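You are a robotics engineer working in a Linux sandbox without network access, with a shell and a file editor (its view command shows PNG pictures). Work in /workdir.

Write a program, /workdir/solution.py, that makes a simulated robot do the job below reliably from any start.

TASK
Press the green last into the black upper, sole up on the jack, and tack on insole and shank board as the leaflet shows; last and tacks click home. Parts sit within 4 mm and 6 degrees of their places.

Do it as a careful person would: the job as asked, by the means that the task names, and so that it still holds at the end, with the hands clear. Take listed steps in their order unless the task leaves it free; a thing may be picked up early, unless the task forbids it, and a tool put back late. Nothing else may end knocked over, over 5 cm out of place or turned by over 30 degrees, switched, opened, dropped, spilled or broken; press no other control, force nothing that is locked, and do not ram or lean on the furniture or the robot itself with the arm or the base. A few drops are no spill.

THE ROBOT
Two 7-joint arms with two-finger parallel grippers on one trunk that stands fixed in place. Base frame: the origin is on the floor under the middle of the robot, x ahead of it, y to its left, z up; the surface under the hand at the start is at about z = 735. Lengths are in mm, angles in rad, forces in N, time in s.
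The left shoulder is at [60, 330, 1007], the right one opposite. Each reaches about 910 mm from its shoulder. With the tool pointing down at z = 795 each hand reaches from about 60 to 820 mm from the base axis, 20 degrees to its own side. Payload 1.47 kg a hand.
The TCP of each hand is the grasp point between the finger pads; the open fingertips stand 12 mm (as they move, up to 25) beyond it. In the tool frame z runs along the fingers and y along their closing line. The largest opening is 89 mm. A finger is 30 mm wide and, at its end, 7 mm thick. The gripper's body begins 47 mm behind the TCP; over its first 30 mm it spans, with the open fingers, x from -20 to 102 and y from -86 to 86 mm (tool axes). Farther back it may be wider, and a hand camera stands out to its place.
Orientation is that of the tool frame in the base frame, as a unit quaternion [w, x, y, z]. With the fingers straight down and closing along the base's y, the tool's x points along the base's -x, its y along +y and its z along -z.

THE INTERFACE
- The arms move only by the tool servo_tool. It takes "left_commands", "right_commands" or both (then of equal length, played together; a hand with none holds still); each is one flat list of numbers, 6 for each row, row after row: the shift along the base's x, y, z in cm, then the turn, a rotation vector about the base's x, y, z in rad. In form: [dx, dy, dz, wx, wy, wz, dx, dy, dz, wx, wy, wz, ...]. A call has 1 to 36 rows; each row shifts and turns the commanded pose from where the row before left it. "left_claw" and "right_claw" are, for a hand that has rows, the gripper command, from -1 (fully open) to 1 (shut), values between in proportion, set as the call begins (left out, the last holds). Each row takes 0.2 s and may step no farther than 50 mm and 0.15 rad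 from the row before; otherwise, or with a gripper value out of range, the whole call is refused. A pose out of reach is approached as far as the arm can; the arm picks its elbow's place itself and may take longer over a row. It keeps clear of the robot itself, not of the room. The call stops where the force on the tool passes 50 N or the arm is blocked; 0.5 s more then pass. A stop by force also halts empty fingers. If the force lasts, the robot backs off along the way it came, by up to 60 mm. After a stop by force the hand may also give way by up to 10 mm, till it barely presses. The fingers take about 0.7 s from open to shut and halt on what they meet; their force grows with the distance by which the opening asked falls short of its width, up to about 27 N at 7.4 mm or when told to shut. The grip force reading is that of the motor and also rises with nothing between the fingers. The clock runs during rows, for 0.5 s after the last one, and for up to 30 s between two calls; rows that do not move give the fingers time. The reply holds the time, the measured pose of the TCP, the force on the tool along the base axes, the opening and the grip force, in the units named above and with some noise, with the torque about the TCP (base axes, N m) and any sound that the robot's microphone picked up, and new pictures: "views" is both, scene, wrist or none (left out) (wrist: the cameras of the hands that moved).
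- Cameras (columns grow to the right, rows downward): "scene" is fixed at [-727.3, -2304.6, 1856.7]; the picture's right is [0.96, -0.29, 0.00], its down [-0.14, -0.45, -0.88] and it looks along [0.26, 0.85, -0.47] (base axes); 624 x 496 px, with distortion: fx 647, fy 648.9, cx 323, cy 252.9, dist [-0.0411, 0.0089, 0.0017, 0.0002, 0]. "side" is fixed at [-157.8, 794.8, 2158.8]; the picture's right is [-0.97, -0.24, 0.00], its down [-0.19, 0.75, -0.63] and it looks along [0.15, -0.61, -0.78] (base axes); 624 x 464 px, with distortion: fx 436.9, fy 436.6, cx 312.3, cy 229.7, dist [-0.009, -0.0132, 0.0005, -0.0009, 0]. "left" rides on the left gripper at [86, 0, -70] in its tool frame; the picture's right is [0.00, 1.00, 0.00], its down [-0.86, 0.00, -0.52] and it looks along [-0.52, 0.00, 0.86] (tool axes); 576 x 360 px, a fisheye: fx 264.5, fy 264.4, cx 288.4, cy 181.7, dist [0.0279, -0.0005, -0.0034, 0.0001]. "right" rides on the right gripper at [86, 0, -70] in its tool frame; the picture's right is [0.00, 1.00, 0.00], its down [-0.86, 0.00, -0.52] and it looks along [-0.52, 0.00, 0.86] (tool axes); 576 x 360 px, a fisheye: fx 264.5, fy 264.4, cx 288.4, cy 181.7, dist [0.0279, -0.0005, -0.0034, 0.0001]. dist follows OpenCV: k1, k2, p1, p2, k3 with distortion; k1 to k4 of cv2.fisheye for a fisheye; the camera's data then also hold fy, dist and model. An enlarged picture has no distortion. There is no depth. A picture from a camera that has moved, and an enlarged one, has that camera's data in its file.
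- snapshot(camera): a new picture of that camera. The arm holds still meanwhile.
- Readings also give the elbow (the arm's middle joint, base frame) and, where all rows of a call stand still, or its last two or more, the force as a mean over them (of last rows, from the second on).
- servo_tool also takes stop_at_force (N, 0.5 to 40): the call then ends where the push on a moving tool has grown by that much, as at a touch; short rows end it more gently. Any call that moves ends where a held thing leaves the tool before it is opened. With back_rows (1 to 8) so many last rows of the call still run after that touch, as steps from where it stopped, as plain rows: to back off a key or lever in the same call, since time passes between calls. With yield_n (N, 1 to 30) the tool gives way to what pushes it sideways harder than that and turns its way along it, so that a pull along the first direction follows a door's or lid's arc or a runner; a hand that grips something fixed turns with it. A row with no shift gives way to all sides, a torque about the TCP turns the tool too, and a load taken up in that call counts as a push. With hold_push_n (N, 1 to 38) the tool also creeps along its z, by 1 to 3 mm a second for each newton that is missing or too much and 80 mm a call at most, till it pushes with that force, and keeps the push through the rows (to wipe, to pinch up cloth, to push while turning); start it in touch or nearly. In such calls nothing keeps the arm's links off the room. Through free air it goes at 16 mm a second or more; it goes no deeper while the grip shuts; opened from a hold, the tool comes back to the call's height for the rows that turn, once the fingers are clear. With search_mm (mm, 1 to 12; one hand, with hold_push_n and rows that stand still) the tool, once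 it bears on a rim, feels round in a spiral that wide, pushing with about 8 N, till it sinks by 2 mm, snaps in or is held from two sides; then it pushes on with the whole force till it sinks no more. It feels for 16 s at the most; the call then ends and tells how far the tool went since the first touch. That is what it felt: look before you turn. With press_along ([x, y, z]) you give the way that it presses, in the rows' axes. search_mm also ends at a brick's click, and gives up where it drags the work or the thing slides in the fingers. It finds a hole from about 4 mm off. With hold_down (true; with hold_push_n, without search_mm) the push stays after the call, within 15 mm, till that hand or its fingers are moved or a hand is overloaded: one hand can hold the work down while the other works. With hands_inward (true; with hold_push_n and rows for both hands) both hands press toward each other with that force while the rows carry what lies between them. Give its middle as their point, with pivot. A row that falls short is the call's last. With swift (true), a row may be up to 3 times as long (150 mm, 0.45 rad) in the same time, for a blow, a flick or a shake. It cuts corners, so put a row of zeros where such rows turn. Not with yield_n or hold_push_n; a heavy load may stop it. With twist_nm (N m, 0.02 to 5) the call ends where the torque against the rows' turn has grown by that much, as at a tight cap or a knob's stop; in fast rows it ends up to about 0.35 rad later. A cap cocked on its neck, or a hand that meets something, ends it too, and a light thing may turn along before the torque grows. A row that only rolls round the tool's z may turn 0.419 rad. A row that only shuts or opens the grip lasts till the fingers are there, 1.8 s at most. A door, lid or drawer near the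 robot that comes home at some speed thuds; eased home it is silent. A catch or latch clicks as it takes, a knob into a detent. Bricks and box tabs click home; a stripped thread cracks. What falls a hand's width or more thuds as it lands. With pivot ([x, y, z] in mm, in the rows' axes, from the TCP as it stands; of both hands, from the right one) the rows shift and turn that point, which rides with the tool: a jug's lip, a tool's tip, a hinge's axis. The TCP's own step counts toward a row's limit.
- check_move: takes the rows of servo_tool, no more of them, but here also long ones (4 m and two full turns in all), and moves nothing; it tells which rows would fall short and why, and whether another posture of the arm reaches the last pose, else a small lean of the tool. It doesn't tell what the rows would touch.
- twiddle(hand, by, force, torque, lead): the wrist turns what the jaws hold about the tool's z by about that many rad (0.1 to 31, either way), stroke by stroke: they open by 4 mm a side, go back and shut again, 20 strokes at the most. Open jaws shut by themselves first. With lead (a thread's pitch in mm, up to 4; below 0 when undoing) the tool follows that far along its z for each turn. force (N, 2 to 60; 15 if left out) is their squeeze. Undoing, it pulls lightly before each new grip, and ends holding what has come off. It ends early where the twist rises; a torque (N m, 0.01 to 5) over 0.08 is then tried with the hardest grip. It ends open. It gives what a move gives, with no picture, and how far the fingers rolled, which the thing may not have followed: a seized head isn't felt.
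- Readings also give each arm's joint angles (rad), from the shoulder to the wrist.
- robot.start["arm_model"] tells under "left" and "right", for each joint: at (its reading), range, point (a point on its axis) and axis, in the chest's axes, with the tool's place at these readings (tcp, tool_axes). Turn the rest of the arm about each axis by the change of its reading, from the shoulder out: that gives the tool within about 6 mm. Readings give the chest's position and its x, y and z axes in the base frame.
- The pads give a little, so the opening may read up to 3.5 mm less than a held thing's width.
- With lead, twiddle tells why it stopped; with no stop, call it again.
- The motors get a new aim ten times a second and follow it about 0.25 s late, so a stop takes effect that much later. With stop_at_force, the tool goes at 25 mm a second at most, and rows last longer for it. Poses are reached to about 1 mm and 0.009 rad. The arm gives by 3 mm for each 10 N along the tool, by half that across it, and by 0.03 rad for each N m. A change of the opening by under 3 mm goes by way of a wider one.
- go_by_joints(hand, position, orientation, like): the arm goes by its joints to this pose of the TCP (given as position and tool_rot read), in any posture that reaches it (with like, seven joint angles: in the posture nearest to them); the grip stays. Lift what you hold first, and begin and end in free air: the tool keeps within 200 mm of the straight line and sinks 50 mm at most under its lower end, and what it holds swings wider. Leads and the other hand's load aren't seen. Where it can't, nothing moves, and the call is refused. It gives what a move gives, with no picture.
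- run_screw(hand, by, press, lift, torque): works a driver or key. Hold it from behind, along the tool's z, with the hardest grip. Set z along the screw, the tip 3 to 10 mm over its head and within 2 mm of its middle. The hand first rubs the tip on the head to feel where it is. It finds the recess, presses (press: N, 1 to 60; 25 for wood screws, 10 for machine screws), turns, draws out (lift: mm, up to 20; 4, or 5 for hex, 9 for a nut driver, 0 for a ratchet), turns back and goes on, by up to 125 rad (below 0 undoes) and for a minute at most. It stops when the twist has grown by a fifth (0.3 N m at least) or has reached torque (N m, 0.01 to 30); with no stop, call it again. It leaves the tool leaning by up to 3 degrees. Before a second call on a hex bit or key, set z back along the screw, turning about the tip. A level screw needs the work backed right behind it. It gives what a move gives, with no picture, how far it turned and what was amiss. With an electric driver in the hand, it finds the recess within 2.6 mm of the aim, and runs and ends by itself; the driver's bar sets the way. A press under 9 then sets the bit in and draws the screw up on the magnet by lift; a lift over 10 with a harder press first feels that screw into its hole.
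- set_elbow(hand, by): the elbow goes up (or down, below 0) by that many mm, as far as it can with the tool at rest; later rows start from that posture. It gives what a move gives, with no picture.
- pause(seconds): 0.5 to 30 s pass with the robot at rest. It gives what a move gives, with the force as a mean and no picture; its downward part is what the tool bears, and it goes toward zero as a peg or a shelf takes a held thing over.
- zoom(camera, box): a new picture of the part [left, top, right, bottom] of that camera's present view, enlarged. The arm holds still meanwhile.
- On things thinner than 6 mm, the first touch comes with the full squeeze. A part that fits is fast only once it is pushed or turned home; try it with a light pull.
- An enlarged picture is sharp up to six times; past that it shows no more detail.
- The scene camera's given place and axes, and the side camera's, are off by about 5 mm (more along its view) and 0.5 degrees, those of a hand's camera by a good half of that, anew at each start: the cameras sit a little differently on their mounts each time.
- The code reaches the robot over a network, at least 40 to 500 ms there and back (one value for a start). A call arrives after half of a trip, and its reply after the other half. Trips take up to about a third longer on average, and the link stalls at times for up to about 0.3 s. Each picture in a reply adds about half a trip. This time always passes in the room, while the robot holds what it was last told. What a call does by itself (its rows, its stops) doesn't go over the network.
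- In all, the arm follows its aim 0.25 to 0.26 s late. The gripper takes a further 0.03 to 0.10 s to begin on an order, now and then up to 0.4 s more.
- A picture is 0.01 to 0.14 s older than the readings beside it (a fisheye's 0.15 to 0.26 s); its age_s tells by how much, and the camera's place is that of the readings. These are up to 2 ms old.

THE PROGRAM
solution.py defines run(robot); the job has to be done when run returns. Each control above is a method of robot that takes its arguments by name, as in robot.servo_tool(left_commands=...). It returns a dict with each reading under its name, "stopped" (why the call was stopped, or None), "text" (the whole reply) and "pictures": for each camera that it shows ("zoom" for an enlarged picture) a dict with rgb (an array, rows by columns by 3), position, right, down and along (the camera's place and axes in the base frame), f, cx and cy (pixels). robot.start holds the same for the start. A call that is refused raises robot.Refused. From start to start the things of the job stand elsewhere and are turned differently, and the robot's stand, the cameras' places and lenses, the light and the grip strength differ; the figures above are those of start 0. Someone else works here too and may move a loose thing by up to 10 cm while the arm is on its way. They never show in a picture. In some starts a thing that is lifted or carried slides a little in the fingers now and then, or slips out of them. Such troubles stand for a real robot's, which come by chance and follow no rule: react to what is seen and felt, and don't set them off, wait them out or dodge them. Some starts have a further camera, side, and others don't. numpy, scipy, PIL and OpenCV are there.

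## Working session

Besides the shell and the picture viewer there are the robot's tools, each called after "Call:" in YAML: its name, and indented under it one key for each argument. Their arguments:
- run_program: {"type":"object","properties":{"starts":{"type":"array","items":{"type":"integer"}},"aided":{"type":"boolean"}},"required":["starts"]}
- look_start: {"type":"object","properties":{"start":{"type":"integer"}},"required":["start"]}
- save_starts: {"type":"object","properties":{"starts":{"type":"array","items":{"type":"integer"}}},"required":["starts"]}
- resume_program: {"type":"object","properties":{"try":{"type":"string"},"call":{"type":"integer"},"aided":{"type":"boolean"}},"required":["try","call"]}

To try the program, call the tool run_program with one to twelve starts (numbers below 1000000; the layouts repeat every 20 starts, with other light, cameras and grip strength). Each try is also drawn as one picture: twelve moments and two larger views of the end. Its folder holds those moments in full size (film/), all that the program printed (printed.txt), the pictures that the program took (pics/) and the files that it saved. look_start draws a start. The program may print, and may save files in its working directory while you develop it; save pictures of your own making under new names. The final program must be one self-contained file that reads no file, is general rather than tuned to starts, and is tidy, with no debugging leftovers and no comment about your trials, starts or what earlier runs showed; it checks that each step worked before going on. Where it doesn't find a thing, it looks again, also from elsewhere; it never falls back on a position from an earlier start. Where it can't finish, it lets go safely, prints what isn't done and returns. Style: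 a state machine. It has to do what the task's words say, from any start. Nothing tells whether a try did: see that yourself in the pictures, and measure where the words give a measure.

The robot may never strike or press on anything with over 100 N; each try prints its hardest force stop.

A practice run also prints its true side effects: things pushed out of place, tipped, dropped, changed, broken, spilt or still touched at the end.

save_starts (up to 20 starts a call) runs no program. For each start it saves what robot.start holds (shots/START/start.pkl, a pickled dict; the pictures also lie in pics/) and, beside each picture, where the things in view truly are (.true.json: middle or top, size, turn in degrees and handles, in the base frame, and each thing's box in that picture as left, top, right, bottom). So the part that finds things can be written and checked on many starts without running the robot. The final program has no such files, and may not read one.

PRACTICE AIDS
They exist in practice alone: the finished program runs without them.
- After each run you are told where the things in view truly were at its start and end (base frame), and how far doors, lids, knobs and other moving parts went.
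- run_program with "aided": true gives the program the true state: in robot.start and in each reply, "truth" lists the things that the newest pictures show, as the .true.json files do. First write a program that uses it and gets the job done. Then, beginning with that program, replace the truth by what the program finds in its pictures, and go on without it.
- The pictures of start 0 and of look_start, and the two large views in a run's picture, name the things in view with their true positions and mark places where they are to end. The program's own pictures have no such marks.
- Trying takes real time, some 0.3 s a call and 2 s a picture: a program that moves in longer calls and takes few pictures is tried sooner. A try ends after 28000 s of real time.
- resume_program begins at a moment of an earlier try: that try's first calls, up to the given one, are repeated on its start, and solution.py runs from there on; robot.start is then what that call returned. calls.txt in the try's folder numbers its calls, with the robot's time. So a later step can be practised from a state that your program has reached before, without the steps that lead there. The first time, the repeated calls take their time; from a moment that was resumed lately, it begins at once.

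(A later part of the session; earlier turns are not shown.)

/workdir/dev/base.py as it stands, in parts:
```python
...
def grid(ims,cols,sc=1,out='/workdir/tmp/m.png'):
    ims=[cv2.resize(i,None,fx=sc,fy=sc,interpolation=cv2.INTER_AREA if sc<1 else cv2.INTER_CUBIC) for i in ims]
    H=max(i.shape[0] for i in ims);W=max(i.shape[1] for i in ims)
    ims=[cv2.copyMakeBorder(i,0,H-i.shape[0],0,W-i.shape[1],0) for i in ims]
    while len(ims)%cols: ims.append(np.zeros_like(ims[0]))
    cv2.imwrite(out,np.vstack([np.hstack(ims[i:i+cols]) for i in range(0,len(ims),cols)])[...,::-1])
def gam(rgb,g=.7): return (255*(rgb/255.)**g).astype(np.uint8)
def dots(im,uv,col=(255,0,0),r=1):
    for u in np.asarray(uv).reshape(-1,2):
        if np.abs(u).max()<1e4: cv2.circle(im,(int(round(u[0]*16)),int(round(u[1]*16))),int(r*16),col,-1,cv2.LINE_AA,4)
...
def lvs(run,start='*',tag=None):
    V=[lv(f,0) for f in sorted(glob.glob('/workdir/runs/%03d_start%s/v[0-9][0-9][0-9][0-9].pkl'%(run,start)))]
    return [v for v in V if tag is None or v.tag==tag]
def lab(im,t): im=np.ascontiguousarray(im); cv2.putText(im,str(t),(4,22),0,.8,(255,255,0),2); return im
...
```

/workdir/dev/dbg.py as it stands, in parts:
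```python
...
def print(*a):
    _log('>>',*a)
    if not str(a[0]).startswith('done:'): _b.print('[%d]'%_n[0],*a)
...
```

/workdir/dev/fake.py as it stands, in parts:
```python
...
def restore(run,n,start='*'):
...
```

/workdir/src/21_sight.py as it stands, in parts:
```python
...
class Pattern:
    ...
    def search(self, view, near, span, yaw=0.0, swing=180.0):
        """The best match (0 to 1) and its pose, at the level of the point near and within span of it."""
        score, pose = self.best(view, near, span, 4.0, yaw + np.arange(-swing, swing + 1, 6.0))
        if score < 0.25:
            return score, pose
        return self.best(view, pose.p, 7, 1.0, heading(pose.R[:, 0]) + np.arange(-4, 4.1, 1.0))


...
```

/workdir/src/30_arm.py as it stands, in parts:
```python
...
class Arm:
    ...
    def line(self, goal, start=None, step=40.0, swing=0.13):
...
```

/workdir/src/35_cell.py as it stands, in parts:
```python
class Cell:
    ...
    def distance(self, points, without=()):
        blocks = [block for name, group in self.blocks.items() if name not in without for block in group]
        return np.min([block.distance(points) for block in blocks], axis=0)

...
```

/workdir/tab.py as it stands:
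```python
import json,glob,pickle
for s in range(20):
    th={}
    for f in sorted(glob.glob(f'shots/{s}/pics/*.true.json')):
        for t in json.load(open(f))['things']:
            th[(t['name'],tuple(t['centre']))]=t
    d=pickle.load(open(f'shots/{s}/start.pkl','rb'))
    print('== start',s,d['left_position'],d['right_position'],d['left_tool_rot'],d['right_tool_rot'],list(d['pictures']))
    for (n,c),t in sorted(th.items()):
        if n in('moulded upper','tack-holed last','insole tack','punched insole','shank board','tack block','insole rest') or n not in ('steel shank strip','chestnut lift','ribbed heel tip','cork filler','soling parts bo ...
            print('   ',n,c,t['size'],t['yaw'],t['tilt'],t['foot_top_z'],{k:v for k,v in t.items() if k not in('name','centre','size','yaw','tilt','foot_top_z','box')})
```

```bash
cd /workdir; python tab.py | cut -c1-250; nproc; free -g | head -2; df -h /workdir | tail -1
```

```text
== start 0 [343.1, 613.2, 1019.1] [421.1, -192.1, 1016.8] [0.0, 0.0, 1.0, 0.0] [0.0, 0.0, 1.0, 0.0] ['scene', 'right', 'left', 'side']
    insole rest (618.0, -66.0, 742.0) [165.0, 270.0, 14.0] -91.0 0 [735.0, 749.0] {}
    insole tack (499.0, 73.0, 741.0) [12.0, 12.0, 33.0] 143.0 90 [734.0, 748.0] {}
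    insole tack (505.0, -193.0, 741.0) [12.0, 12.0, 33.0] -67.0 90 [735.0, 747.0] {}
    insole tack (748.0, -184.0, 741.0) [12.0, 12.0, 33.0] 106.0 90 [735.0, 747.0] {}
    moulded upper (683.0, 230.0, 773.0) [267.0, 99.0, 76.0] 2.0 180 [735.0, 811.0] {}
    punched insole (619.0, -32.0, 750.0) [248.0, 81.0, 3.0] -1.0 0 [749.0, 752.0] {}
    shank board (563.0, -120.0, 750.0) [135.0, 47.0, 3.0] -1.0 0 [749.0, 752.0] {}
    tack block (630.0, -200.0, 746.0) [40.0, 124.0, 22.0] -90.0 0 [735.0, 757.0] {}
    tack-holed last (660.0, 357.0, 777.0) [252.0, 85.0, 85.0] 0.0 180 [735.0, 820.0] {}
== start 1 [442.5, 135.4, 1058.0] [353.1, -169.1, 1096.1] [0.0, 0.0, 1.0, 0.0] [0.0, 0.0, 1.0, 0.0] ['scene', 'right', 'left', 'side']
    insole rest (534.0, -110.0, 742.0) [165.0, 270.0, 14.0] -90.0 0 [735.0, 749.0] {}
    insole tack (478.0, -221.0, 741.0) [12.0, 12.0, 33.0] 97.0 90 [733.0, 749.0] {}
    insole tack (536.0, -217.0, 741.0) [12.0, 12.0, 33.0] 73.0 90 [735.0, 747.0] {}
    insole tack (664.0, -244.0, 741.0) [12.0, 12.0, 33.0] 124.0 90 [735.0, 747.0] {}
    moulded upper (517.0, 186.0, 773.0) [267.0, 99.0, 76.0] -1.0 180 [735.0, 811.0] {}
    punched insole (533.0, -76.0, 750.0) [248.0, 81.0, 3.0] 0.0 0 [749.0, 752.0] {}
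    shank board (479.0, -166.0, 750.0) [135.0, 47.0, 3.0] 0.0 0 [749.0, 752.0] {}
    tack block (530.0, -250.0, 746.0) [40.0, 124.0, 22.0] -90.0 0 [735.0, 757.0] {}
    tack-holed last (523.0, 304.0, 777.0) [252.0, 85.0, 85.0] 0.0 180 [735.0, 820.0] {}
== start 2 [344.2, 186.8, 1113.6] [439.6, -145.1, 1061.9] [0.0, 0.0, 1.0, 0.0] [0.0, 0.0, 1.0, 0.0] ['scene', 'right', 'left', 'side']
    dark lift (502.0, -325.0, 752.0) [57.0, 55.0, 6.0] 0.0 0 [749.0, 755.0] {}
    insole rest (400.0, -15.0, 742.0) [165.0, 270.0, 14.0] -90.0 0 [735.0, 749.0] {}
    insole tack (282.0, -153.0, 741.0) [12.0, 12.0, 33.0] 97.0 90 [734.0, 748.0] {}
    insole tack (369.0, -120.0, 741.0) [12.0, 12.0, 33.0] 126.0 90 [735.0, 747.0] {}
    insole tack (530.0, -155.0, 741.0) [12.0, 12.0, 33.0] 175.0 90 [735.0, 747.0] {}
    moulded upper (373.0, 288.0, 773.0) [267.0, 99.0, 76.0] 1.0 180 [735.0, 811.0] {}
    punched insole (400.0, 20.0, 750.0) [248.0, 81.0, 3.0] 0.0 0 [749.0, 752.0] {}
    shank board (345.0, -70.0, 750.0) [135.0, 47.0, 3.0] 0.0 0 [749.0, 752.0] {}
    tack block (380.0, -150.0, 746.0) [40.0, 124.0, 22.0] -90.0 0 [735.0, 757.0] {}
    tack-holed last (454.0, 409.0, 777.0) [252.0, 85.0, 85.0] 2.0 180 [735.0, 820.0] {}
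== start 3 [389.4, 42.3, 1060.0] [404.8, -286.0, 1099.5] [0.0, -0.001, 1.0, 0.0] [0.0, 0.0, 1.0, 0.0] ['scene', 'right', 'left', 'side']
    insole rest (509.0, -158.0, 742.0) [165.0, 270.0, 14.0] -88.0 0 [735.0, 749.0] {}
    insole tack (423.0, -282.0, 741.0) [12.0, 12.0, 33.0] 35.0 90 [735.0, 747.0] {}
    insole tack (613.0, -308.0, 741.0) [12.0, 12.0, 33.0] 162.0 90 [735.0, 747.0] {}
    insole tack (657.0, -289.0, 741.0) [12.0, 12.0, 33.0] 63.0 90 [735.0, 747.0] {}
    moulded upper (555.0, 139.0, 773.0) [267.0, 99.0, 76.0] -1.0 180 [735.0, 811.0] {}
    punched insole (508.0, -123.0, 750.0) [248.0, 81.0, 3.0] 2.0 0 [749.0, 752.0] {}
    shank board (456.0, -215.0, 750.0) [135.0, 47.0, 3.0] 2.0 0 [749.0, 752.0] {}
    tack block (530.0, -300.0, 746.0) [40.0, 124.0, 22.0] -90.0 0 [735.0, 757.0] {}
    tack-holed last (547.0, 260.0, 777.0) [252.0, 85.0, 85.0] -1.0 180 [735.0, 820.0] {}
== start 4 [375.0, 112.7, 1076.3] [410.7, -341.0, 1085.7] [0.0, 0.0, 1.0, 0.0] [0.0, 0.0, 1.0, 0.0] ['scene', 'right', 'left', 'side']
    dark lift (502.0, -425.0, 752.0) [57.0, 55.0, 6.0] 0.0 0 [749.0, 755.0] {}
    insole tack (299.0, -220.0, 741.0) [12.0, 12.0, 33.0] -85.0 90 [735.0, 747.0] {}
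    insole tack (316.0, -264.0, 757.0) [12.0, 12.0, 33.0] 90.0 0 [740.0, 773.0] {}
    insole tack (489.0, -234.0, 741.0) [12.0, 12.0, 33.0] -122.0 90 [735.0, 747.0] {}
    moulded upper (376.0, 196.0, 773.0) [267.0, 99.0, 76.0] 1.0 180 [735.0, 811.0] {}
    punched insole (412.0, -74.0, 750.0) [248.0, 81.0, 3.0] 0.0 0 [749.0, 752.0] {}
    shank board (357.0, -164.0, 750.0) [135.0, 47.0, 3.0] 0.0 0 [749.0, 752.0] {}
    tack block (356.0, -264.0, 746.0) [40.0, 124.0, 22.0] -90.0 0 [735.0, 757.0] {}
    tack-holed last (393.0, 319.0, 777.0) [252.0, 85.0, 85.0] -6.0 180 [735.0, 820.0] {}
== start 5 [425.6, 297.2, 1036.3] [382.0, -86.7, 1093.8] [0.0, 0.0, 1.0, 0.0] [0.0, 0.0, 1.0, 0.0] ['scene', 'right', 'left', 'side']
    insole rest (500.0, -15.0, 742.0) [165.0, 270.0, 14.0] -90.0 0 [735.0, 749.0] {}
    insole tack (331.0, 73.0, 741.0) [12.0, 12.0, 33.0] -45.0 90 [735.0, 747.0] {}
    insole tack (460.0, -149.0, 757.0) [12.0, 12.0, 33.0] 92.0 0 [740.0, 773.0] {}
    insole tack (557.0, 91.0, 745.0) [12.0, 12.0, 33.0] -40.0 105 [735.0, 756.0] {}
    lasting leaflet (797.0, 163.0, 868.0) [420.0, 193.0, 265.0] -96.0 0 [735.0, 1000.0] {}
    moulded upper (498.0, 289.0, 773.0) [267.0, 99.0, 76.0] 4.0 180 [735.0, 811.0] {}
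    punched insole (500.0, 20.0, 750.0) [248.0, 81.0, 3.0] 0.0 0 [749.0, 752.0] {}
    shank board (445.0, -70.0, 750.0) [135.0, 47.0, 3.0] 0.0 0 [749.0, 752.0] {}
    tack block (460.0, -149.0, 746.0) [40.0, 124.0, 22.0] -88.0 0 [735.0, 757.0] {}
    tack-holed last (451.0, 416.0, 777.0) [252.0, 85.0, 85.0] -2.0 180 [735.0, 820.0] {}
== start 6 [403.1, 227.5, 1030.7] [375.3, -110.8, 1068.7] [0.001, 0.0, 1.0, 0.0] [0.0, 0.0, 1.0, -0.001] ['scene', 'right', 'left', 'side']
    dark lift (502.0, -375.0, 752.0) [57.0, 55.0, 6.0] 0.0 0 [749.0, 755.0] {}
    insole rest (400.0, -65.0, 742.0) [165.0, 270.0, 14.0] -90.0 0 [735.0, 749.0] {}
    insole tack (257.0, -195.0, 741.0) [12.0, 12.0, 33.0] -49.0 90 [735.0, 747.0] {}
    insole tack (380.0, -200.0, 757.0) [12.0, 12.0, 33.0] 90.0 0 [740.0, 773.0] {}
    insole tack (426.0, 47.0, 747.0) [12.0, 12.0, 33.0] 10.0 115 [734.0, 760.0] {}
    lasting leaflet (720.0, 25.0, 868.0) [420.0, 193.0, 265.0] -92.0 0 [735.0, 1000.0] {}
    moulded upper (403.0, 249.0, 773.0) [267.0, 99.0, 76.0] 2.0 180 [735.0, 811.0] {}
    punched insole (400.0, -30.0, 750.0) [248.0, 81.0, 3.0] 0.0 0 [749.0, 752.0] {}
    shank board (345.0, -120.0, 750.0) [135.0, 47.0, 3.0] 0.0 0 [749.0, 752.0] {}
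    tack block (380.0, -200.0, 746.0) [40.0, 124.0, 22.0] -90.0 0 [735.0, 757.0] {}
    tack-holed last (458.0, 370.0, 777.0) [252.0, 85.0, 85.0] -2.0 180 [735.0, 820.0] {}
== start 7 [439.3, 233.7, 1013.5] [440.5, -142.0, 1061.5] [0.0, 0.0, 1.0, 0.0] [0.0, 0.0, 1.0, 0.0] ['scene', 'right', 'left', 'side']
    dark lift (552.0, -275.0, 752.0) [57.0, 55.0, 6.0] 0.0 0 [749.0, 755.0] {}
    insole rest (488.0, 37.0, 742.0) [165.0, 270.0, 14.0] -90.0 0 [735.0, 749.0] {}
    insole tack (335.0, -92.0, 741.0) [12.0, 12.0, 33.0] -134.0 90 [735.0, 747.0] {}
    insole tack (425.0, -130.0, 741.0) [12.0, 12.0, 33.0] -76.0 90 [735.0, 747.0] {}
    insole tack (607.0, -112.0, 741.0) [12.0, 12.0, 33.0] -146.0 90 [735.0, 747.0] {}
    moulded upper (477.0, 331.0, 773.0) [267.0, 99.0, 76.0] 2.0 180 [735.0, 811.0] {}
    punched insole (488.0, 71.0, 750.0) [248.0, 81.0, 3.0] 0.0 0 [749.0, 752.0] {}
    shank board (433.0, -18.0, 750.0) [135.0, 47.0, 3.0] 0.0 0 [749.0, 752.0] {}
    tack block (430.0, -100.0, 746.0) [40.0, 124.0, 22.0] -90.0 0 [735.0, 757.0] {}
    tack-holed last (423.0, 459.0, 777.0) [252.0, 85.0, 85.0] 3.0 180 [735.0, 820.0] {}
== start 8 [442.1, 286.5, 1043.4] [386.4, -63.2, 1052.4] [0.0, -0.001, 1.0, 0.0] [0.0, 0.0, 1.0, 0.0] ['scene', 'right', 'left', 'side']
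    dark lift (502.0, -275.0, 752.0) [57.0, 55.0, 6.0] 0.0 0 [749.0, 755.0] {}
    insole rest (417.0, 22.0, 742.0) [165.0, 270.0, 14.0] -89.0 0 [735.0, 749.0] {}
    insole tack (245.0, -25.0, 741.0) [12.0, 12.0, 33.0] 165.0 90 [735.0, 747.0] {}
    insole tack (407.0, -104.0, 757.0) [12.0, 12.0, 33.0] 92.0 0 [740.0, 773.0] {}
    insole tack (594.0, -104.0, 741.0) [12.0, 12.0, 33.0] -119.0 90 [735.0, 747.0] {}
    lasting leaflet (676.0, 151.0, 868.0) [420.0, 193.0, 265.0] -87.0 0 [735.0, 1000.0] {}
    moulded upper (355.0, 344.0, 773.0) [267.0, 99.0, 76.0] 1.0 180 [735.0, 811.0] {}
    punched insole (417.0, 56.0, 750.0) [248.0, 81.0, 3.0] 1.0 0 [749.0, 752.0] {}
    shank board (364.0, -35.0, 750.0) [135.0, 47.0, 3.0] 1.0 0 [749.0, 752.0] {}
    tack block (407.0, -104.0, 746.0) [40.0, 124.0, 22.0] -88.0 0 [735.0, 757.0] {}
    tack-holed last (389.0, 461.0, 777.0) [252.0, 85.0, 85.0] -2.0 180 [735.0, 820.0] {}
== start 9 [405.8, 222.5, 1042.2] [443.5, -132.5, 1037.0] [0.0, 0.0, 1.0, 0.0] [0.0, 0.0, 1.0, 0.0] ['scene', 'right', 'left', 'side']
    dark lift (552.0, -325.0, 752.0) [57.0, 55.0, 6.0] 0.0 0 [749.0, 755.0] {}
    insole rest (445.0, -7.0, 742.0) [165.0, 270.0, 14.0] -89.0 0 [735.0, 749.0] {}
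    insole tack (341.0, -136.0, 741.0) [12.0, 12.0, 33.0] 151.0 90 [734.0, 748.0] {}
    insole tack (412.0, -158.0, 757.0) [12.0, 12.0, 33.0] 86.0 0 [740.0, 773.0] {}
    insole tack (612.0, -143.0, 741.0) [12.0, 12.0, 33.0] -141.0 90 [735.0, 747.0] {}
    moulded upper (419.0, 286.0, 773.0) [267.0, 99.0, 76.0] 5.0 180 [735.0, 811.0] {}
    punched insole (444.0, 27.0, 750.0) [248.0, 81.0, 3.0] 1.0 0 [749.0, 752.0] {}
    shank board (390.0, -63.0, 750.0) [135.0, 47.0, 3.0] 1.0 0 [749.0, 752.0] {}
    tack block (412.0, -158.0, 746.0) [40.0, 124.0, 22.0] -94.0 0 [735.0, 757.0] {}
    tack-holed last (439.0, 411.0, 777.0) [252.0, 85.0, 85.0] -2.0 180 [735.0, 820.0] {}
== start 10 [419.4, 195.6, 1061.2] [369.6, -129.6, 1085.4] [0.0, 0.0, 1.0, 0.0] [0.0, 0.0, 1.0, 0.0] ['scene', 'right', 'left', 'side']
    insole rest (450.0, -65.0, 742.0) [165.0, 270.0, 14.0] -90.0 0 [735.0, 749.0] {}
    insole tack (296.0, 135.0, 741.0) [12.0, 12.0, 33.0] -169.0 90 [735.0, 747.0] {}
    insole tack (317.0, -192.0, 741.0) [12.0, 12.0, 33.0] -42.0 90 [735.0, 747.0] {}
    insole tack (634.0, -109.0, 741.0) [12.0, 12.0, 33.0] 73.0 90 [735.0, 747.0] {}
    lasting leaflet (762.0, 174.0, 868.0) [420.0, 193.0, 265.0] -95.0 0 [735.0, 1000.0] {}
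    moulded upper (408.0, 244.0, 773.0) [267.0, 99.0, 76.0] -2.0 180 [735.0, 811.0] {}
    punched insole (450.0, -30.0, 750.0) [248.0, 81.0, 3.0] 0.0 0 [749.0, 752.0] {}
    shank board (395.0, -120.0, 750.0) [135.0, 47.0, 3.0] 0.0 0 [749.0, 752.0] {}
    tack block (430.0, -200.0, 746.0) [40.0, 124.0, 22.0] -90.0 0 [735.0, 757.0] {}
    tack-holed last (455.0, 375.0, 777.0) [252.0, 85.0, 85.0] -2.0 180 [735.0, 820.0] {}
== start 11 [385.3, 70.1, 1089.7] [425.0, -305.5, 1056.6] [0.0, 0.0, 1.0, 0.0] [0.0, 0.0, 1.0, 0.0] ['scene', 'right', 'left', 'side']
    dark lift (652.0, -475.0, 752.0) [57.0, 55.0, 6.0] 0.0 0 [749.0, 755.0] {}
    insole rest (539.0, -160.0, 742.0) [165.0, 270.0, 14.0] -92.0 0 [735.0, 749.0] {}
    insole tack (433.0, -294.0, 741.0) [12.0, 12.0, 33.0] 95.0 90 [735.0, 747.0] {}
    insole tack (625.0, -276.0, 741.0) [12.0, 12.0, 33.0] -166.0 90 [733.0, 749.0] {}
    insole tack (654.0, -283.0, 741.0) [12.0, 12.0, 33.0] 52.0 90 [735.0, 747.0] {}
    moulded upper (543.0, 143.0, 773.0) [267.0, 99.0, 76.0] -2.0 180 [735.0, 811.0] {}
    punched insole (540.0, -125.0, 750.0) [248.0, 81.0, 3.0] -2.0 0 [749.0, 752.0] {}
    shank board (482.0, -213.0, 750.0) [135.0, 47.0, 3.0] -2.0 0 [749.0, 752.0] {}
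    tack block (530.0, -300.0, 746.0) [40.0, 124.0, 22.0] -90.0 0 [735.0, 757.0] {}
    tack-holed last (531.0, 267.0, 777.0) [252.0, 85.0, 85.0] -4.0 180 [735.0, 820.0] {}
== start 12 [439.8, 144.6, 1056.0] [416.2, -334.7, 1022.6] [0.0, 0.0, 1.0, 0.0] [0.0, 0.0, 1.0, 0.0] ['scene', 'right', 'left', 'side']
    dark lift (502.0, -425.0, 752.0) [57.0, 55.0, 6.0] 0.0 0 [749.0, 755.0] {}
    insole tack (236.0, -183.0, 741.0) [12.0, 12.0, 33.0] -135.0 90 [735.0, 747.0] {}
    insole tack (254.0, -250.0, 741.0) [12.0, 12.0, 33.0] 10.0 90 [735.0, 747.0] {}
    insole tack (500.0, -252.0, 741.0) [12.0, 12.0, 33.0] -166.0 90 [735.0, 747.0] {}
    moulded upper (421.0, 197.0, 773.0) [267.0, 99.0, 76.0] 0.0 180 [735.0, 811.0] {}
    punched insole (421.0, -92.0, 750.0) [248.0, 81.0, 3.0] 0.0 0 [749.0, 752.0] {}
    shank board (366.0, -182.0, 750.0) [135.0, 47.0, 3.0] 0.0 0 [749.0, 752.0] {}
    tack block (380.0, -250.0, 746.0) [40.0, 124.0, 22.0] -90.0 0 [735.0, 757.0] {}
    tack-holed last (356.0, 317.0, 777.0) [252.0, 85.0, 85.0] -4.0 180 [735.0, 820.0] {}
== start 13 [399.7, 233.3, 1093.8] [448.7, -113.1, 1037.6] [0.0, -0.001, 1.0, 0.0] [0.0, 0.0, 1.0, 0.0] ['scene', 'right', 'left', 'side']
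    dark lift (502.0, -325.0, 752.0) [57.0, 55.0, 6.0] 0.0 0 [749.0, 755.0] {}
    insole rest (412.0, -13.0, 742.0) [165.0, 270.0, 14.0] -86.0 0 [735.0, 749.0] {}
    insole tack (229.0, -108.0, 741.0) [12.0, 12.0, 33.0] 99.0 90 [735.0, 747.0] {}
    insole tack (379.0, -142.0, 757.0) [12.0, 12.0, 33.0] 91.0 0 [740.0, 773.0] {}
    insole tack (598.0, -73.0, 741.0) [12.0, 12.0, 33.0] -168.0 90 [735.0, 747.0] {}
    lasting leaflet (679.0, 214.0, 868.0) [420.0, 193.0, 265.0] -86.0 0 [735.0, 1000.0] {}
    moulded upper (413.0, 282.0, 773.0) [267.0, 99.0, 76.0] 1.0 180 [735.0, 811.0] {}
    punched insole (409.0, 21.0, 750.0) [248.0, 81.0, 3.0] 4.0 0 [749.0, 752.0] {}
    shank board (361.0, -72.0, 750.0) [135.0, 47.0, 3.0] 4.0 0 [749.0, 752.0] {}
    tack block (379.0, -142.0, 746.0) [40.0, 124.0, 22.0] -89.0 0 [735.0, 757.0] {}
    tack-holed last (358.0, 407.0, 777.0) [252.0, 85.0, 85.0] -2.0 180 [735.0, 820.0] {}
== start 14 [461.9, 28.8, 1043.5] [425.4, -279.5, 1071.2] [0.0, 0.0, 1.0, 0.0] [0.0, 0.0, 1.0, 0.0] ['scene', 'right', 'left', 'side']
    insole rest (407.0, -150.0, 742.0) [165.0, 270.0, 14.0] -90.0 0 [735.0, 749.0] {}
    insole tack (352.0, -287.0, 741.0) [12.0, 12.0, 33.0] 23.0 90 [735.0, 747.0] {}
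    insole tack (441.0, -302.0, 757.0) [12.0, 12.0, 33.0] 96.0 0 [740.0, 773.0] {}
    insole tack (602.0, -183.0, 741.0) [12.0, 12.0, 33.0] -35.0 90 [735.0, 747.0] {}
    lasting leaflet (749.0, 85.0, 868.0) [420.0, 193.0, 265.0] -93.0 0 [735.0, 1000.0] {}
    moulded upper (444.0, 141.0, 773.0) [267.0, 99.0, 76.0] 2.0 180 [735.0, 811.0] {}
    punched insole (407.0, -115.0, 750.0) [248.0, 81.0, 3.0] 0.0 0 [749.0, 752.0] {}
    shank board (352.0, -204.0, 750.0) [135.0, 47.0, 3.0] 0.0 0 [749.0, 752.0] {}
    tack block (441.0, -302.0, 746.0) [40.0, 124.0, 22.0] -84.0 0 [735.0, 757.0] {}
    tack-holed last (486.0, 262.0, 777.0) [252.0, 85.0, 85.0] 1.0 180 [735.0, 820.0] {}
== start 15 [446.3, 123.0, 1058.2] [448.6, -246.3, 1006.3] [0.0, 0.0, 1.0, 0.0] [0.0, 0.0, 1.0, 0.0] ['scene', 'right', 'left', 'side']
    dark lift (552.0, -425.0, 752.0) [57.0, 55.0, 6.0] 0.0 0 [749.0, 755.0] {}
    insole rest (450.0, -115.0, 742.0) [165.0, 270.0, 14.0] -90.0 0 [735.0, 749.0] {}
    insole tack (312.0, 15.0, 747.0) [12.0, 12.0, 33.0] -101.0 116 [734.0, 761.0] {}
    insole tack (318.0, -227.0, 741.0) [12.0, 12.0, 33.0] 94.0 90 [735.0, 747.0] {}
    insole tack (634.0, -212.0, 741.0) [12.0, 12.0, 33.0] 85.0 90 [735.0, 747.0] {}
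    moulded upper (523.0, 190.0, 773.0) [267.0, 99.0, 76.0] 4.0 180 [735.0, 811.0] {}
    punched insole (450.0, -80.0, 750.0) [248.0, 81.0, 3.0] 0.0 0 [749.0, 752.0] {}
    shank board (395.0, -170.0, 750.0) [135.0, 47.0, 3.0] 0.0 0 [749.0, 752.0] {}
    tack block (430.0, -250.0, 746.0) [40.0, 124.0, 22.0] -90.0 0 [735.0, 757.0] {}
    tack-holed last (454.0, 316.0, 777.0) [252.0, 85.0, 85.0] -2.0 180 [735.0, 820.0] {}
== start 16 [448.9, 112.8, 1026.6] [348.9, -177.6, 1109.0] [0.0, 0.0, 1.0, 0.0] [0.0, 0.0, 1.0, 0.0] ['scene', 'right', 'left', 'side']
    insole rest (393.0, -60.0, 742.0) [165.0, 270.0, 14.0] -90.0 0 [735.0, 749.0] {}
    insole tack (337.0, -187.0, 741.0) [12.0, 12.0, 33.0] 91.0 90 [734.0, 748.0] {}
    insole tack (385.0, -213.0, 757.0) [12.0, 12.0, 33.0] 91.0 0 [740.0, 773.0] {}
    insole tack (514.0, -200.0, 741.0) [12.0, 12.0, 33.0] -70.0 90 [735.0, 747.0] {}
    lasting leaflet (680.0, 23.0, 868.0) [420.0, 193.0, 265.0] -92.0 0 [735.0, 1000.0] {}
    moulded upper (424.0, 250.0, 773.0) [267.0, 99.0, 76.0] 1.0 180 [735.0, 811.0] {}
    punched insole (393.0, -25.0, 750.0) [248.0, 81.0, 3.0] 0.0 0 [749.0, 752.0] {}
    shank board (339.0, -115.0, 750.0) [135.0, 47.0, 3.0] 0.0 0 [749.0, 752.0] {}
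    tack block (385.0, -213.0, 746.0) [40.0, 124.0, 22.0] -89.0 0 [735.0, 757.0] {}
    tack-holed last (386.0, 362.0, 777.0) [252.0, 85.0, 85.0] 1.0 180 [735.0, 820.0] {}
== start 17 [418.8, 331.4, 1027.0] [386.0, -66.7, 1072.5] [0.0, -0.001, 1.0, 0.0] [0.0, 0.0, 1.0, 0.0] ['scene', 'right', 'left', 'side']
    dark lift (502.0, -275.0, 752.0) [57.0, 55.0, 6.0] 0.0 0 [749.0, 755.0] {}
    insole rest (421.0, 26.0, 742.0) [165.0, 270.0, 14.0] -90.0 0 [735.0, 749.0] {}
    insole tack (241.0, -77.0, 741.0) [12.0, 12.0, 33.0] 65.0 90 [735.0, 747.0] {}
    insole tack (375.0, -93.0, 757.0) [12.0, 12.0, 33.0] 90.0 0 [740.0, 773.0] {}
    insole tack (481.0, -103.0, 741.0) [12.0, 12.0, 33.0] -162.0 90 [735.0, 747.0] {}
    lasting leaflet (697.0, 243.0, 868.0) [420.0, 193.0, 265.0] -98.0 0 [735.0, 1000.0] {}
    moulded upper (347.0, 342.0, 773.0) [267.0, 99.0, 76.0] 0.0 180 [735.0, 811.0] {}
    punched insole (421.0, 61.0, 750.0) [248.0, 81.0, 3.0] 0.0 0 [749.0, 752.0] {}
    shank board (367.0, -29.0, 750.0) [135.0, 47.0, 3.0] 0.0 0 [749.0, 752.0] {}
    tack block (375.0, -93.0, 746.0) [40.0, 124.0, 22.0] -90.0 0 [735.0, 757.0] {}
    tack-holed last (380.0, 472.0, 777.0) [252.0, 85.0, 85.0] 0.0 180 [735.0, 820.0] {}
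== start 18 [373.6, 117.0, 1085.2] [421.7, -279.6, 1026.6] [0.0, 0.0, 1.0, 0.0] [0.0, 0.0, 1.0, 0.0] ['scene', 'right', 'left', 'side']
    dark lift (652.0, -425.0, 752.0) [57.0, 55.0, 6.0] 0.0 0 [749.0, 755.0] {}
    insole rest (558.0, -98.0, 742.0) [165.0, 270.0, 14.0] -90.0 0 [735.0, 749.0] {}
    insole tack (415.0, -255.0, 741.0) [12.0, 12.0, 33.0] 150.0 90 [735.0, 747.0] {}
    insole tack (591.0, -283.0, 741.0) [12.0, 12.0, 33.0] 136.0 90 [733.0, 749.0] {}
    insole tack (648.0, -216.0, 741.0) [12.0, 12.0, 33.0] 128.0 90 [735.0, 747.0] {}
    moulded upper (554.0, 188.0, 773.0) [267.0, 99.0, 76.0] -1.0 180 [735.0, 811.0] {}
    punched insole (558.0, -63.0, 750.0) [248.0, 81.0, 3.0] 0.0 0 [749.0, 752.0] {}
    shank board (503.0, -153.0, 750.0) [135.0, 47.0, 3.0] 0.0 0 [749.0, 752.0] {}
    tack block (531.0, -253.0, 746.0) [40.0, 124.0, 22.0] -90.0 0 [735.0, 757.0] {}
    tack-holed last (573.0, 313.0, 777.0) [252.0, 85.0, 85.0] 1.0 180 [735.0, 820.0] {}
== start 19 [390.8, 248.3, 1055.3] [378.2, -102.0, 1099.5] [0.0, -0.001, 1.0, 0.0] [0.0, 0.0, 1.0, 0.0] ['scene', 'right', 'left', 'side']
    insole rest (400.0, -65.0, 742.0) [165.0, 270.0, 14.0] -90.0 0 [735.0, 749.0] {}
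    insole tack (284.0, 57.0, 753.0) [12.0, 12.0, 33.0] 158.0 90 [745.0, 761.0] {}
    insole tack (342.0, -229.0, 741.0) [12.0, 12.0, 33.0] 4.0 90 [733.0, 749.0] {}
    insole tack (597.0, -130.0, 741.0) [12.0, 12.0, 33.0] -102.0 90 [735.0, 747.0] {}
    lasting leaflet (690.0, 148.0, 868.0) [420.0, 193.0, 265.0] -79.0 0 [735.0, 1000.0] {}
    moulded upper (404.0, 241.0, 773.0) [267.0, 99.0, 76.0] 3.0 180 [735.0, 811.0] {}
    punched insole (400.0, -30.0, 750.0) [248.0, 81.0, 3.0] 0.0 0 [749.0, 752.0] {}
    shank board (345.0, -120.0, 750.0) [135.0, 47.0, 3.0] 0.0 0 [749.0, 752.0] {}
    tack block (343.0, -192.0, 746.0) [40.0, 124.0, 22.0] -89.0 0 [735.0, 757.0] {}
    tack-holed last (364.0, 371.0, 777.0) [252.0, 85.0, 85.0] -4.0 180 [735.0, 820.0] {}
2
               total        used        free      shared  buff/cache   available
Mem:               3           0           3           0           0           3
/dev/vda        252G  3.7G   78G   5% /
```

```bash
cd /workdir; cat > tmp/a1.py <<'E'
exec(open('/workdir/dev/fake.py').read())
ims=[]
for s in range(12):
    f=sorted(glob.glob('runs/025_start%d/s*.bin'%s))[2]; j=restore(25,int(f[-8:-4]),s)
    room=ndimage.distance_transform_edt(j.plan.mat)*4
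    im=np.dstack([j.plan.mat*90+np.clip(room*2.5,0,160)]*3).astype(np.uint8)
    P=j.plan.points.reshape(-1,3)+[0,0,10]
    d=j.cell.distance(P,without=['bench']).reshape(311,311); im[d<0,0]=255
    for h in j.heads: dots(im,[(h[1]+620)/4,(h[0]-560+620)/4],(255,255,0),2)
    for x in(280,720): cv2.line(im,(0,(x+60)//4),(311,(x+60)//4),(0,200,0),1)
    ims.append(lab(im[::-1,::-1].copy(),s))
grid(ims,4,1.2)
E
python tmp/a1.py
```

```text
(no output)
```

View /workdir/tmp/m.png

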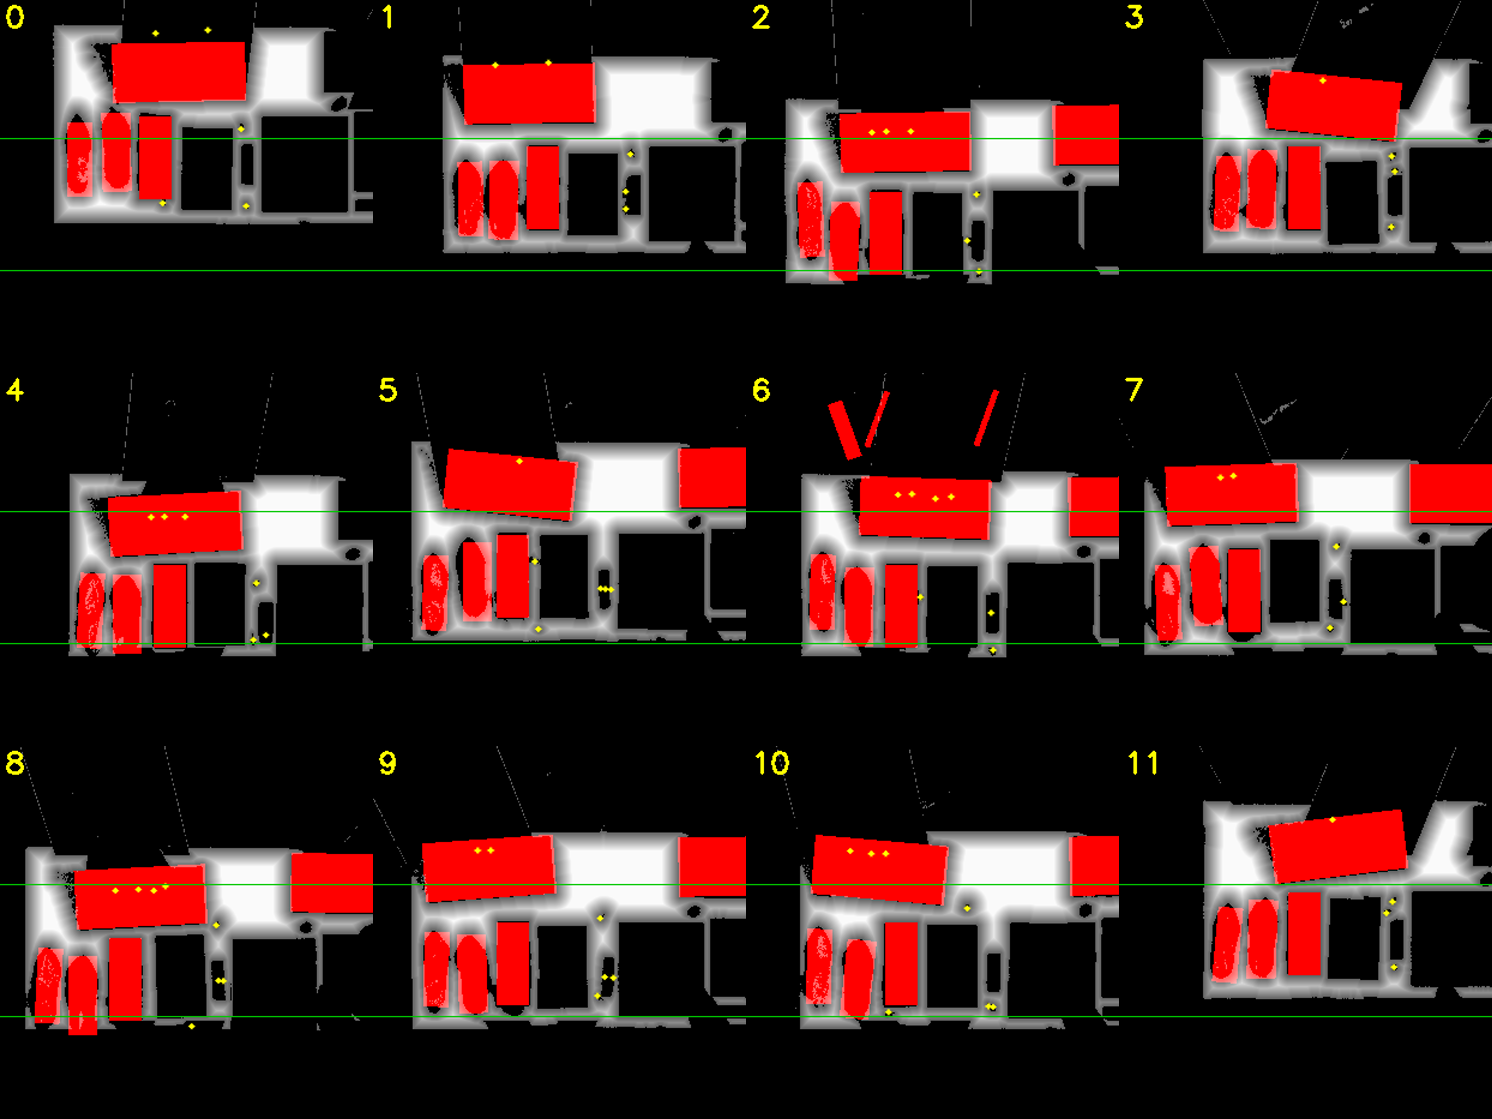

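```bash
cd /workdir; cat > tmp/a2.py <<'E'
exec(open('/workdir/dev/base.py').read())
for s,ns in((1,(560,640)),(2,(280,345)),(11,(296,480))):
    last=None
    for v in lvs(25,s):
        if ns[0]<=v.n<=ns[1]:
            t=[(tuple(int(x) for x in t['centre']),t['yaw'],t['tilt']) for t in v.truth.get('insole tack',[])]
            if t!=last and len(t)>=1: print(s,v.n,v.tag,t); last=t
E
python tmp/a2.py | cut -c1-170 | awk 'NR<70'; grep -n -A3 "^5[56][0-9]\b" runs/025_start1/calls.txt | cut -c1-200 | tail -12; sed -n '/^558/,/^610/p' runs/025_start1/log.txt | cut -c1-150
```

```text
1 564 PICK_TACK [((466, 55, 866), 153.0, 0), ((651, -247, 741), 89.0, 90), ((561, 56, 866), 179.0, 0)]
1 575 FIND_TACK [((466, 55, 866), 153.0, 0), ((656, -250, 741), 95.0, 90), ((561, 56, 866), 179.0, 0)]
1 617 DRIVE_TACK [((466, 55, 866), 153.0, 0), ((637, 54, 887), -172.0, 0), ((561, 56, 866), 179.0, 0)]
1 623 DRIVE_TACK [((466, 55, 866), 153.0, 0), ((636, 55, 884), -172.0, 0), ((561, 56, 866), 179.0, 0)]
2 280 FIND_TACK [((282, -153, 741), 97.0, 90), ((369, -120, 741), 126.0, 90), ((530, -155, 741), 175.0, 90)]
2 299 FIND_TACK [((282, -153, 741), 97.0, 90), ((369, -120, 741), 126.0, 90), ((488, -295, 747), 17.0, 90)]
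2 345 FIND_TACK [((282, -153, 741), 97.0, 90), ((593, -182, 741), 53.0, 90), ((488, -295, 747), 17.0, 90)]
11 299 PICK_TACK [((433, -294, 741), 95.0, 90), ((625, -276, 741), -166.0, 90), ((654, -283, 741), 52.0, 90)]
11 311 FIND_TACK [((371, -287, 741), 92.0, 90), ((625, -276, 741), -166.0, 90), ((654, -283, 741), 52.0, 90)]
11 354 DRIVE_TACK [((560, 4, 889), 171.0, 4), ((625, -276, 741), -166.0, 90), ((654, -283, 741), 52.0, 90)]
11 361 DRIVE_TACK [((562, 6, 887), 171.0, 4), ((625, -276, 741), -166.0, 90), ((654, -283, 741), 52.0, 90)]
11 367 DRIVE_TACK [((563, 5, 887), 171.0, 4), ((625, -276, 741), -166.0, 90), ((654, -283, 741), 52.0, 90)]
11 377 FIND_TACK [((561, 5, 866), 171.0, 0), ((625, -276, 741), -166.0, 90), ((654, -283, 741), 52.0, 90)]
11 402 FIND_TACK [((561, 5, 866), 171.0, 0), ((748, -404, 741), 90.0, 90), ((654, -283, 741), 50.0, 90)]
11 425 FIND_TACK [((561, 5, 866), 171.0, 0), ((856, -363, 741), -82.0, 90), ((654, -283, 741), 50.0, 90)]
11 471 DRIVE_TACK [((561, 5, 866), 171.0, 0), ((856, -363, 741), -82.0, 90), ((467, 6, 887), 171.0, 2)]
11 476 DRIVE_TACK [((561, 5, 866), 171.0, 0), ((856, -363, 741), -82.0, 90), ((466, 5, 887), 171.0, 2)]
561:561 1106.3 s servo_tool
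562:562 1107.2 s servo_tool
563:563 1108.5 s pause
564:564 1108.8 s zoom
565:565 1112.4 s servo_tool
566:566 1113.3 s servo_tool
567:567 1114.6 s servo_tool
568:568 1116.0 s servo_tool
569:569 1116.9 s servo_tool
570-570 1118.1 s servo_tool
571-571 1120.2 s servo_tool
572-572 1122.7 s go_by_joints
558 t1093 PICK_TACK toe tack
   [565] touch [ 669.  -247.1  760.5]
   [567] take right [ 668.9 -248.1  760.3] gap 11.7 asked 0.0
   [569] stopped in row 1 (right hand): the held thing left the tool; the commanded pose is now the measured one
>> PICK_TACK: the right arm did not get where it should (stopped in row 1 (right hand): the held thing left the tool; the commanded pose is now the me
569 t1117 RECOVER toe tack
571 t1120 FIND_TACK toe tack
592 t1154 FIND_TACK toe tack
   [600] fit_tack head [ 664.6 -249.6  740.9] az -176 el -1
600 t1167 PICK_TACK toe tack
   [606] touch [ 673.7 -248.2  760.2]
   [608] take right [ 673.9 -248.4  761.3] gap 12.2 asked 0.0
610 t1190 DRIVE_TACK toe tack
```

```bash
cd /workdir; python - <<'E'
exec(open('/workdir/dev/base.py').read())
print([(v.n,v.arm[0]) for v in lvs(25,2,'FIND_TACK')])
V=[v for v in lvs(25,2,'FIND_TACK') if v.n>=295]
sel=[v for v in V if v.arm=='right'][:3]+V[-3:]
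grid([lab(gam(v.rgb,.8),'%d %s'%(v.n,v.arm[0])) for v in sel],3,.85)
E
```

```text
[(275, 'r'), (276, 'r'), (280, 'r'), (299, 'l'), (302, 'l'), (305, 'l'), (309, 'r'), (312, 'r'), (315, 'r'), (320, 'r'), (321, 'r'), (324, 'r'), (345, 'r'), (346, 'r'), (349, 'r'), (406, 'r'), (407, 'r'), (410, 'r')]
```

View /workdir/tmp/m.png

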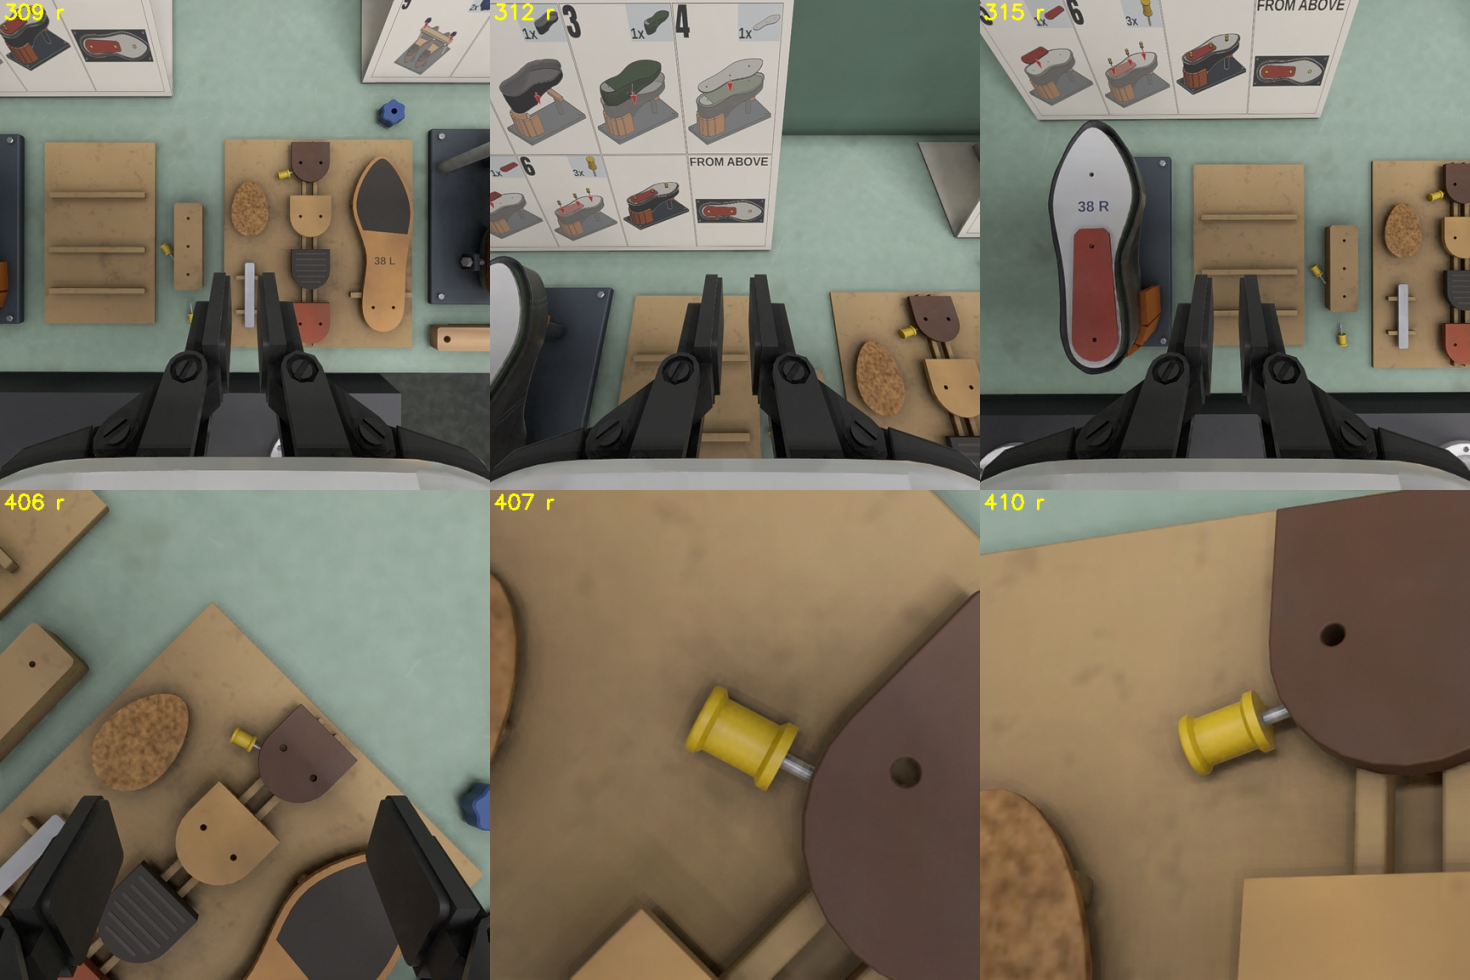

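```bash
cd /workdir; cat > dev/sheets.py <<'E'
import sys,glob,re,numpy as np
np.set_printoptions(precision=1,suppress=True,linewidth=200)
for d in sorted(glob.glob('/workdir/runs/%03d_start*'%int(sys.argv[1])),key=lambda s:int(s.split('start')[1])):
    st=None; fits={}
    for l in open(d+'/log.txt'):
        m=re.match(r'\d+ t\d+ (\w+) (.*)',l)
        if m: st=(m[1],m[2].strip())
        m=re.search(r'fit_holes n\d+ \[(.*?)\] r\[(.*?)\]',l)
        if m: fits[st]=np.array((m[1]+' '+m[2]).split(),float)
    if ('PRESS_LAST','last') not in fits: continue
    def H(f,xs): return np.array([[f[0]+x,f[1]+x*np.radians(f[5])] for x in xs])
    s=fits['PRESS_LAST','last']; o=d.split('start')[1]
    for p,xs in(('insole',(0,-95,75)),('shank board',(0,-95))):
        for k in('LAY_SHEET','CHECK_SHEET'):
            if (k,p) in fits:
                e=H(fits[k,p],xs)-H(s,xs); o+=' | %s dx %4.1f dy %s'%(k[0],e[0,0],e[:,1])
    print(o)
E
python dev/sheets.py 25; grep -h -A12 "LAY_SHEET" runs/025_start4/log.txt | cut -c1-130 | head -24
```

```text
1 | L dx  0.1 dy [ 0.  -0.2  0.1] | C dx -0.4 dy [-1.6 -1.6 -1.6] | L dx  0.2 dy [0.  0.2] | C dx -0.3 dy [-0.7 -0.4]
2 | L dx  0.2 dy [0.4 0.1 0.7] | C dx -0.5 dy [ 0.1  0.3 -0. ] | L dx -0.3 dy [ 0.  -0.3] | C dx  0.6 dy [-0.5 -1.5]
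3 | L dx -0.1 dy [ 0.  -0.2  0.1] | C dx  0.5 dy [0.7 0.  1.2] | L dx -0.1 dy [0.5 0.3] | C dx -0.5 dy [ 0.2 -0.6]
4 | L dx  0.9 dy [0.7 0.5 0.8] | C dx -0.8 dy [ 0.2  0.9 -0.3] | L dx  0.2 dy [ 0.3 -0.2] | C dx  0.6 dy [1.2 0.9]
5 | L dx -0.3 dy [-0.3 -0.1 -0.4] | C dx -0.5 dy [0.3 0.6 0. ] | L dx -0.4 dy [-0.1 -0.1] | C dx -0.4 dy [0.3 0.3]
6 | L dx  0.1 dy [0.2 0.4 0.1] | C dx -1.2 dy [1.6 0.9 2.1] | L dx  0.2 dy [0. 0.] | C dx -0.1 dy [-0.3  0.2]
8 | L dx  0.0 dy [0.3 0.6 0. ] | C dx -0.5 dy [0.4 0.7 0.1] | L dx  0.3 dy [-0.2 -0.5] | C dx  0.4 dy [ 0.4 -0.4]
9 | L dx -0.2 dy [-0.3  0.4 -0.8] | C dx -0.2 dy [-0.2  0.1 -0.5] | L dx  0.6 dy [0.2 0. ] | C dx  0.4 dy [-0.5 -0.2]
11 | L dx  0.3 dy [ 0.1  0.3 -0. ] | C dx  0.8 dy [0.6 0.8 0.5] | L dx  0.2 dy [0.4 0.1] | C dx  0.7 dy [-0.4 -0.7]
187 t395 LAY_SHEET insole
   [196] fit_holes n5 [409.3  52.7 879.9] r[ 0.   0.7 -1.1] miss [0.3 0.8 0.3 0.2 0. ]
   [204] fit_holes n5 [409.5  54.3 868.2] r[0.1 0.1 0.4] miss [0.3 0.8 0.2 0.2 0.1]
   [211] fit_holes n5 [409.3  54.4 867.7] r[0.2 0.1 0.3] miss [0.1 0.5 0.2 0.1 0. ]
   [218] fit_holes n5 [410.4  56.1 868.4] r[0.2 0.2 0.7] miss [0.2 0.6 0.2 0.3 0. ]
   [222] touch [356.9  58.2 882.1]
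226 t437 CHECK_SHEET insole
   [233] fit_holes n6 [408.7  55.6 862.3] r[0.1 0.2 0.2] miss [0.  0.1 0.1 0.1 0.1 0.2]
>> done: insole
   truth punched insole [409.0, 56.0, 861.0] 0.0 0
233 t448 PICK_SHEET shank board
   [239] fit_holes n4 [ 406.1 -164.   751.7] r[ 0.   0.1 -0.2] miss [0.1 0.1 0.3 0.1]
   [250] take right [ 353.5 -163.4  770.7] gap 44.4 asked 39.0
--
252 t485 LAY_SHEET shank board
   [260] fit_holes n4 [409.4  54.3 884.6] r[ 0. -0. -0.] miss [0.1 0.2 0.  0.1]
   [268] fit_holes n4 [409.7  55.7 871.3] r[0.6 0.3 0.9] miss [0.1 0.2 0.1 0.1]
   [269] touch [357.5  55.8 886.9]
273 t512 CHECK_SHEET shank board
   [280] fit_holes n4 [410.1  56.6 864.8] r[0.1 0.2 0.8] miss [0.2 0.5 0.3 0.1]
>> done: shank board
   truth shank board [360.0, 57.0, 864.0] 1.0 0
280 t523 FIND_TACK waist tack
   [288] fit_tack head [ 482.1 -229.9  741.4] az -32 el 0
```

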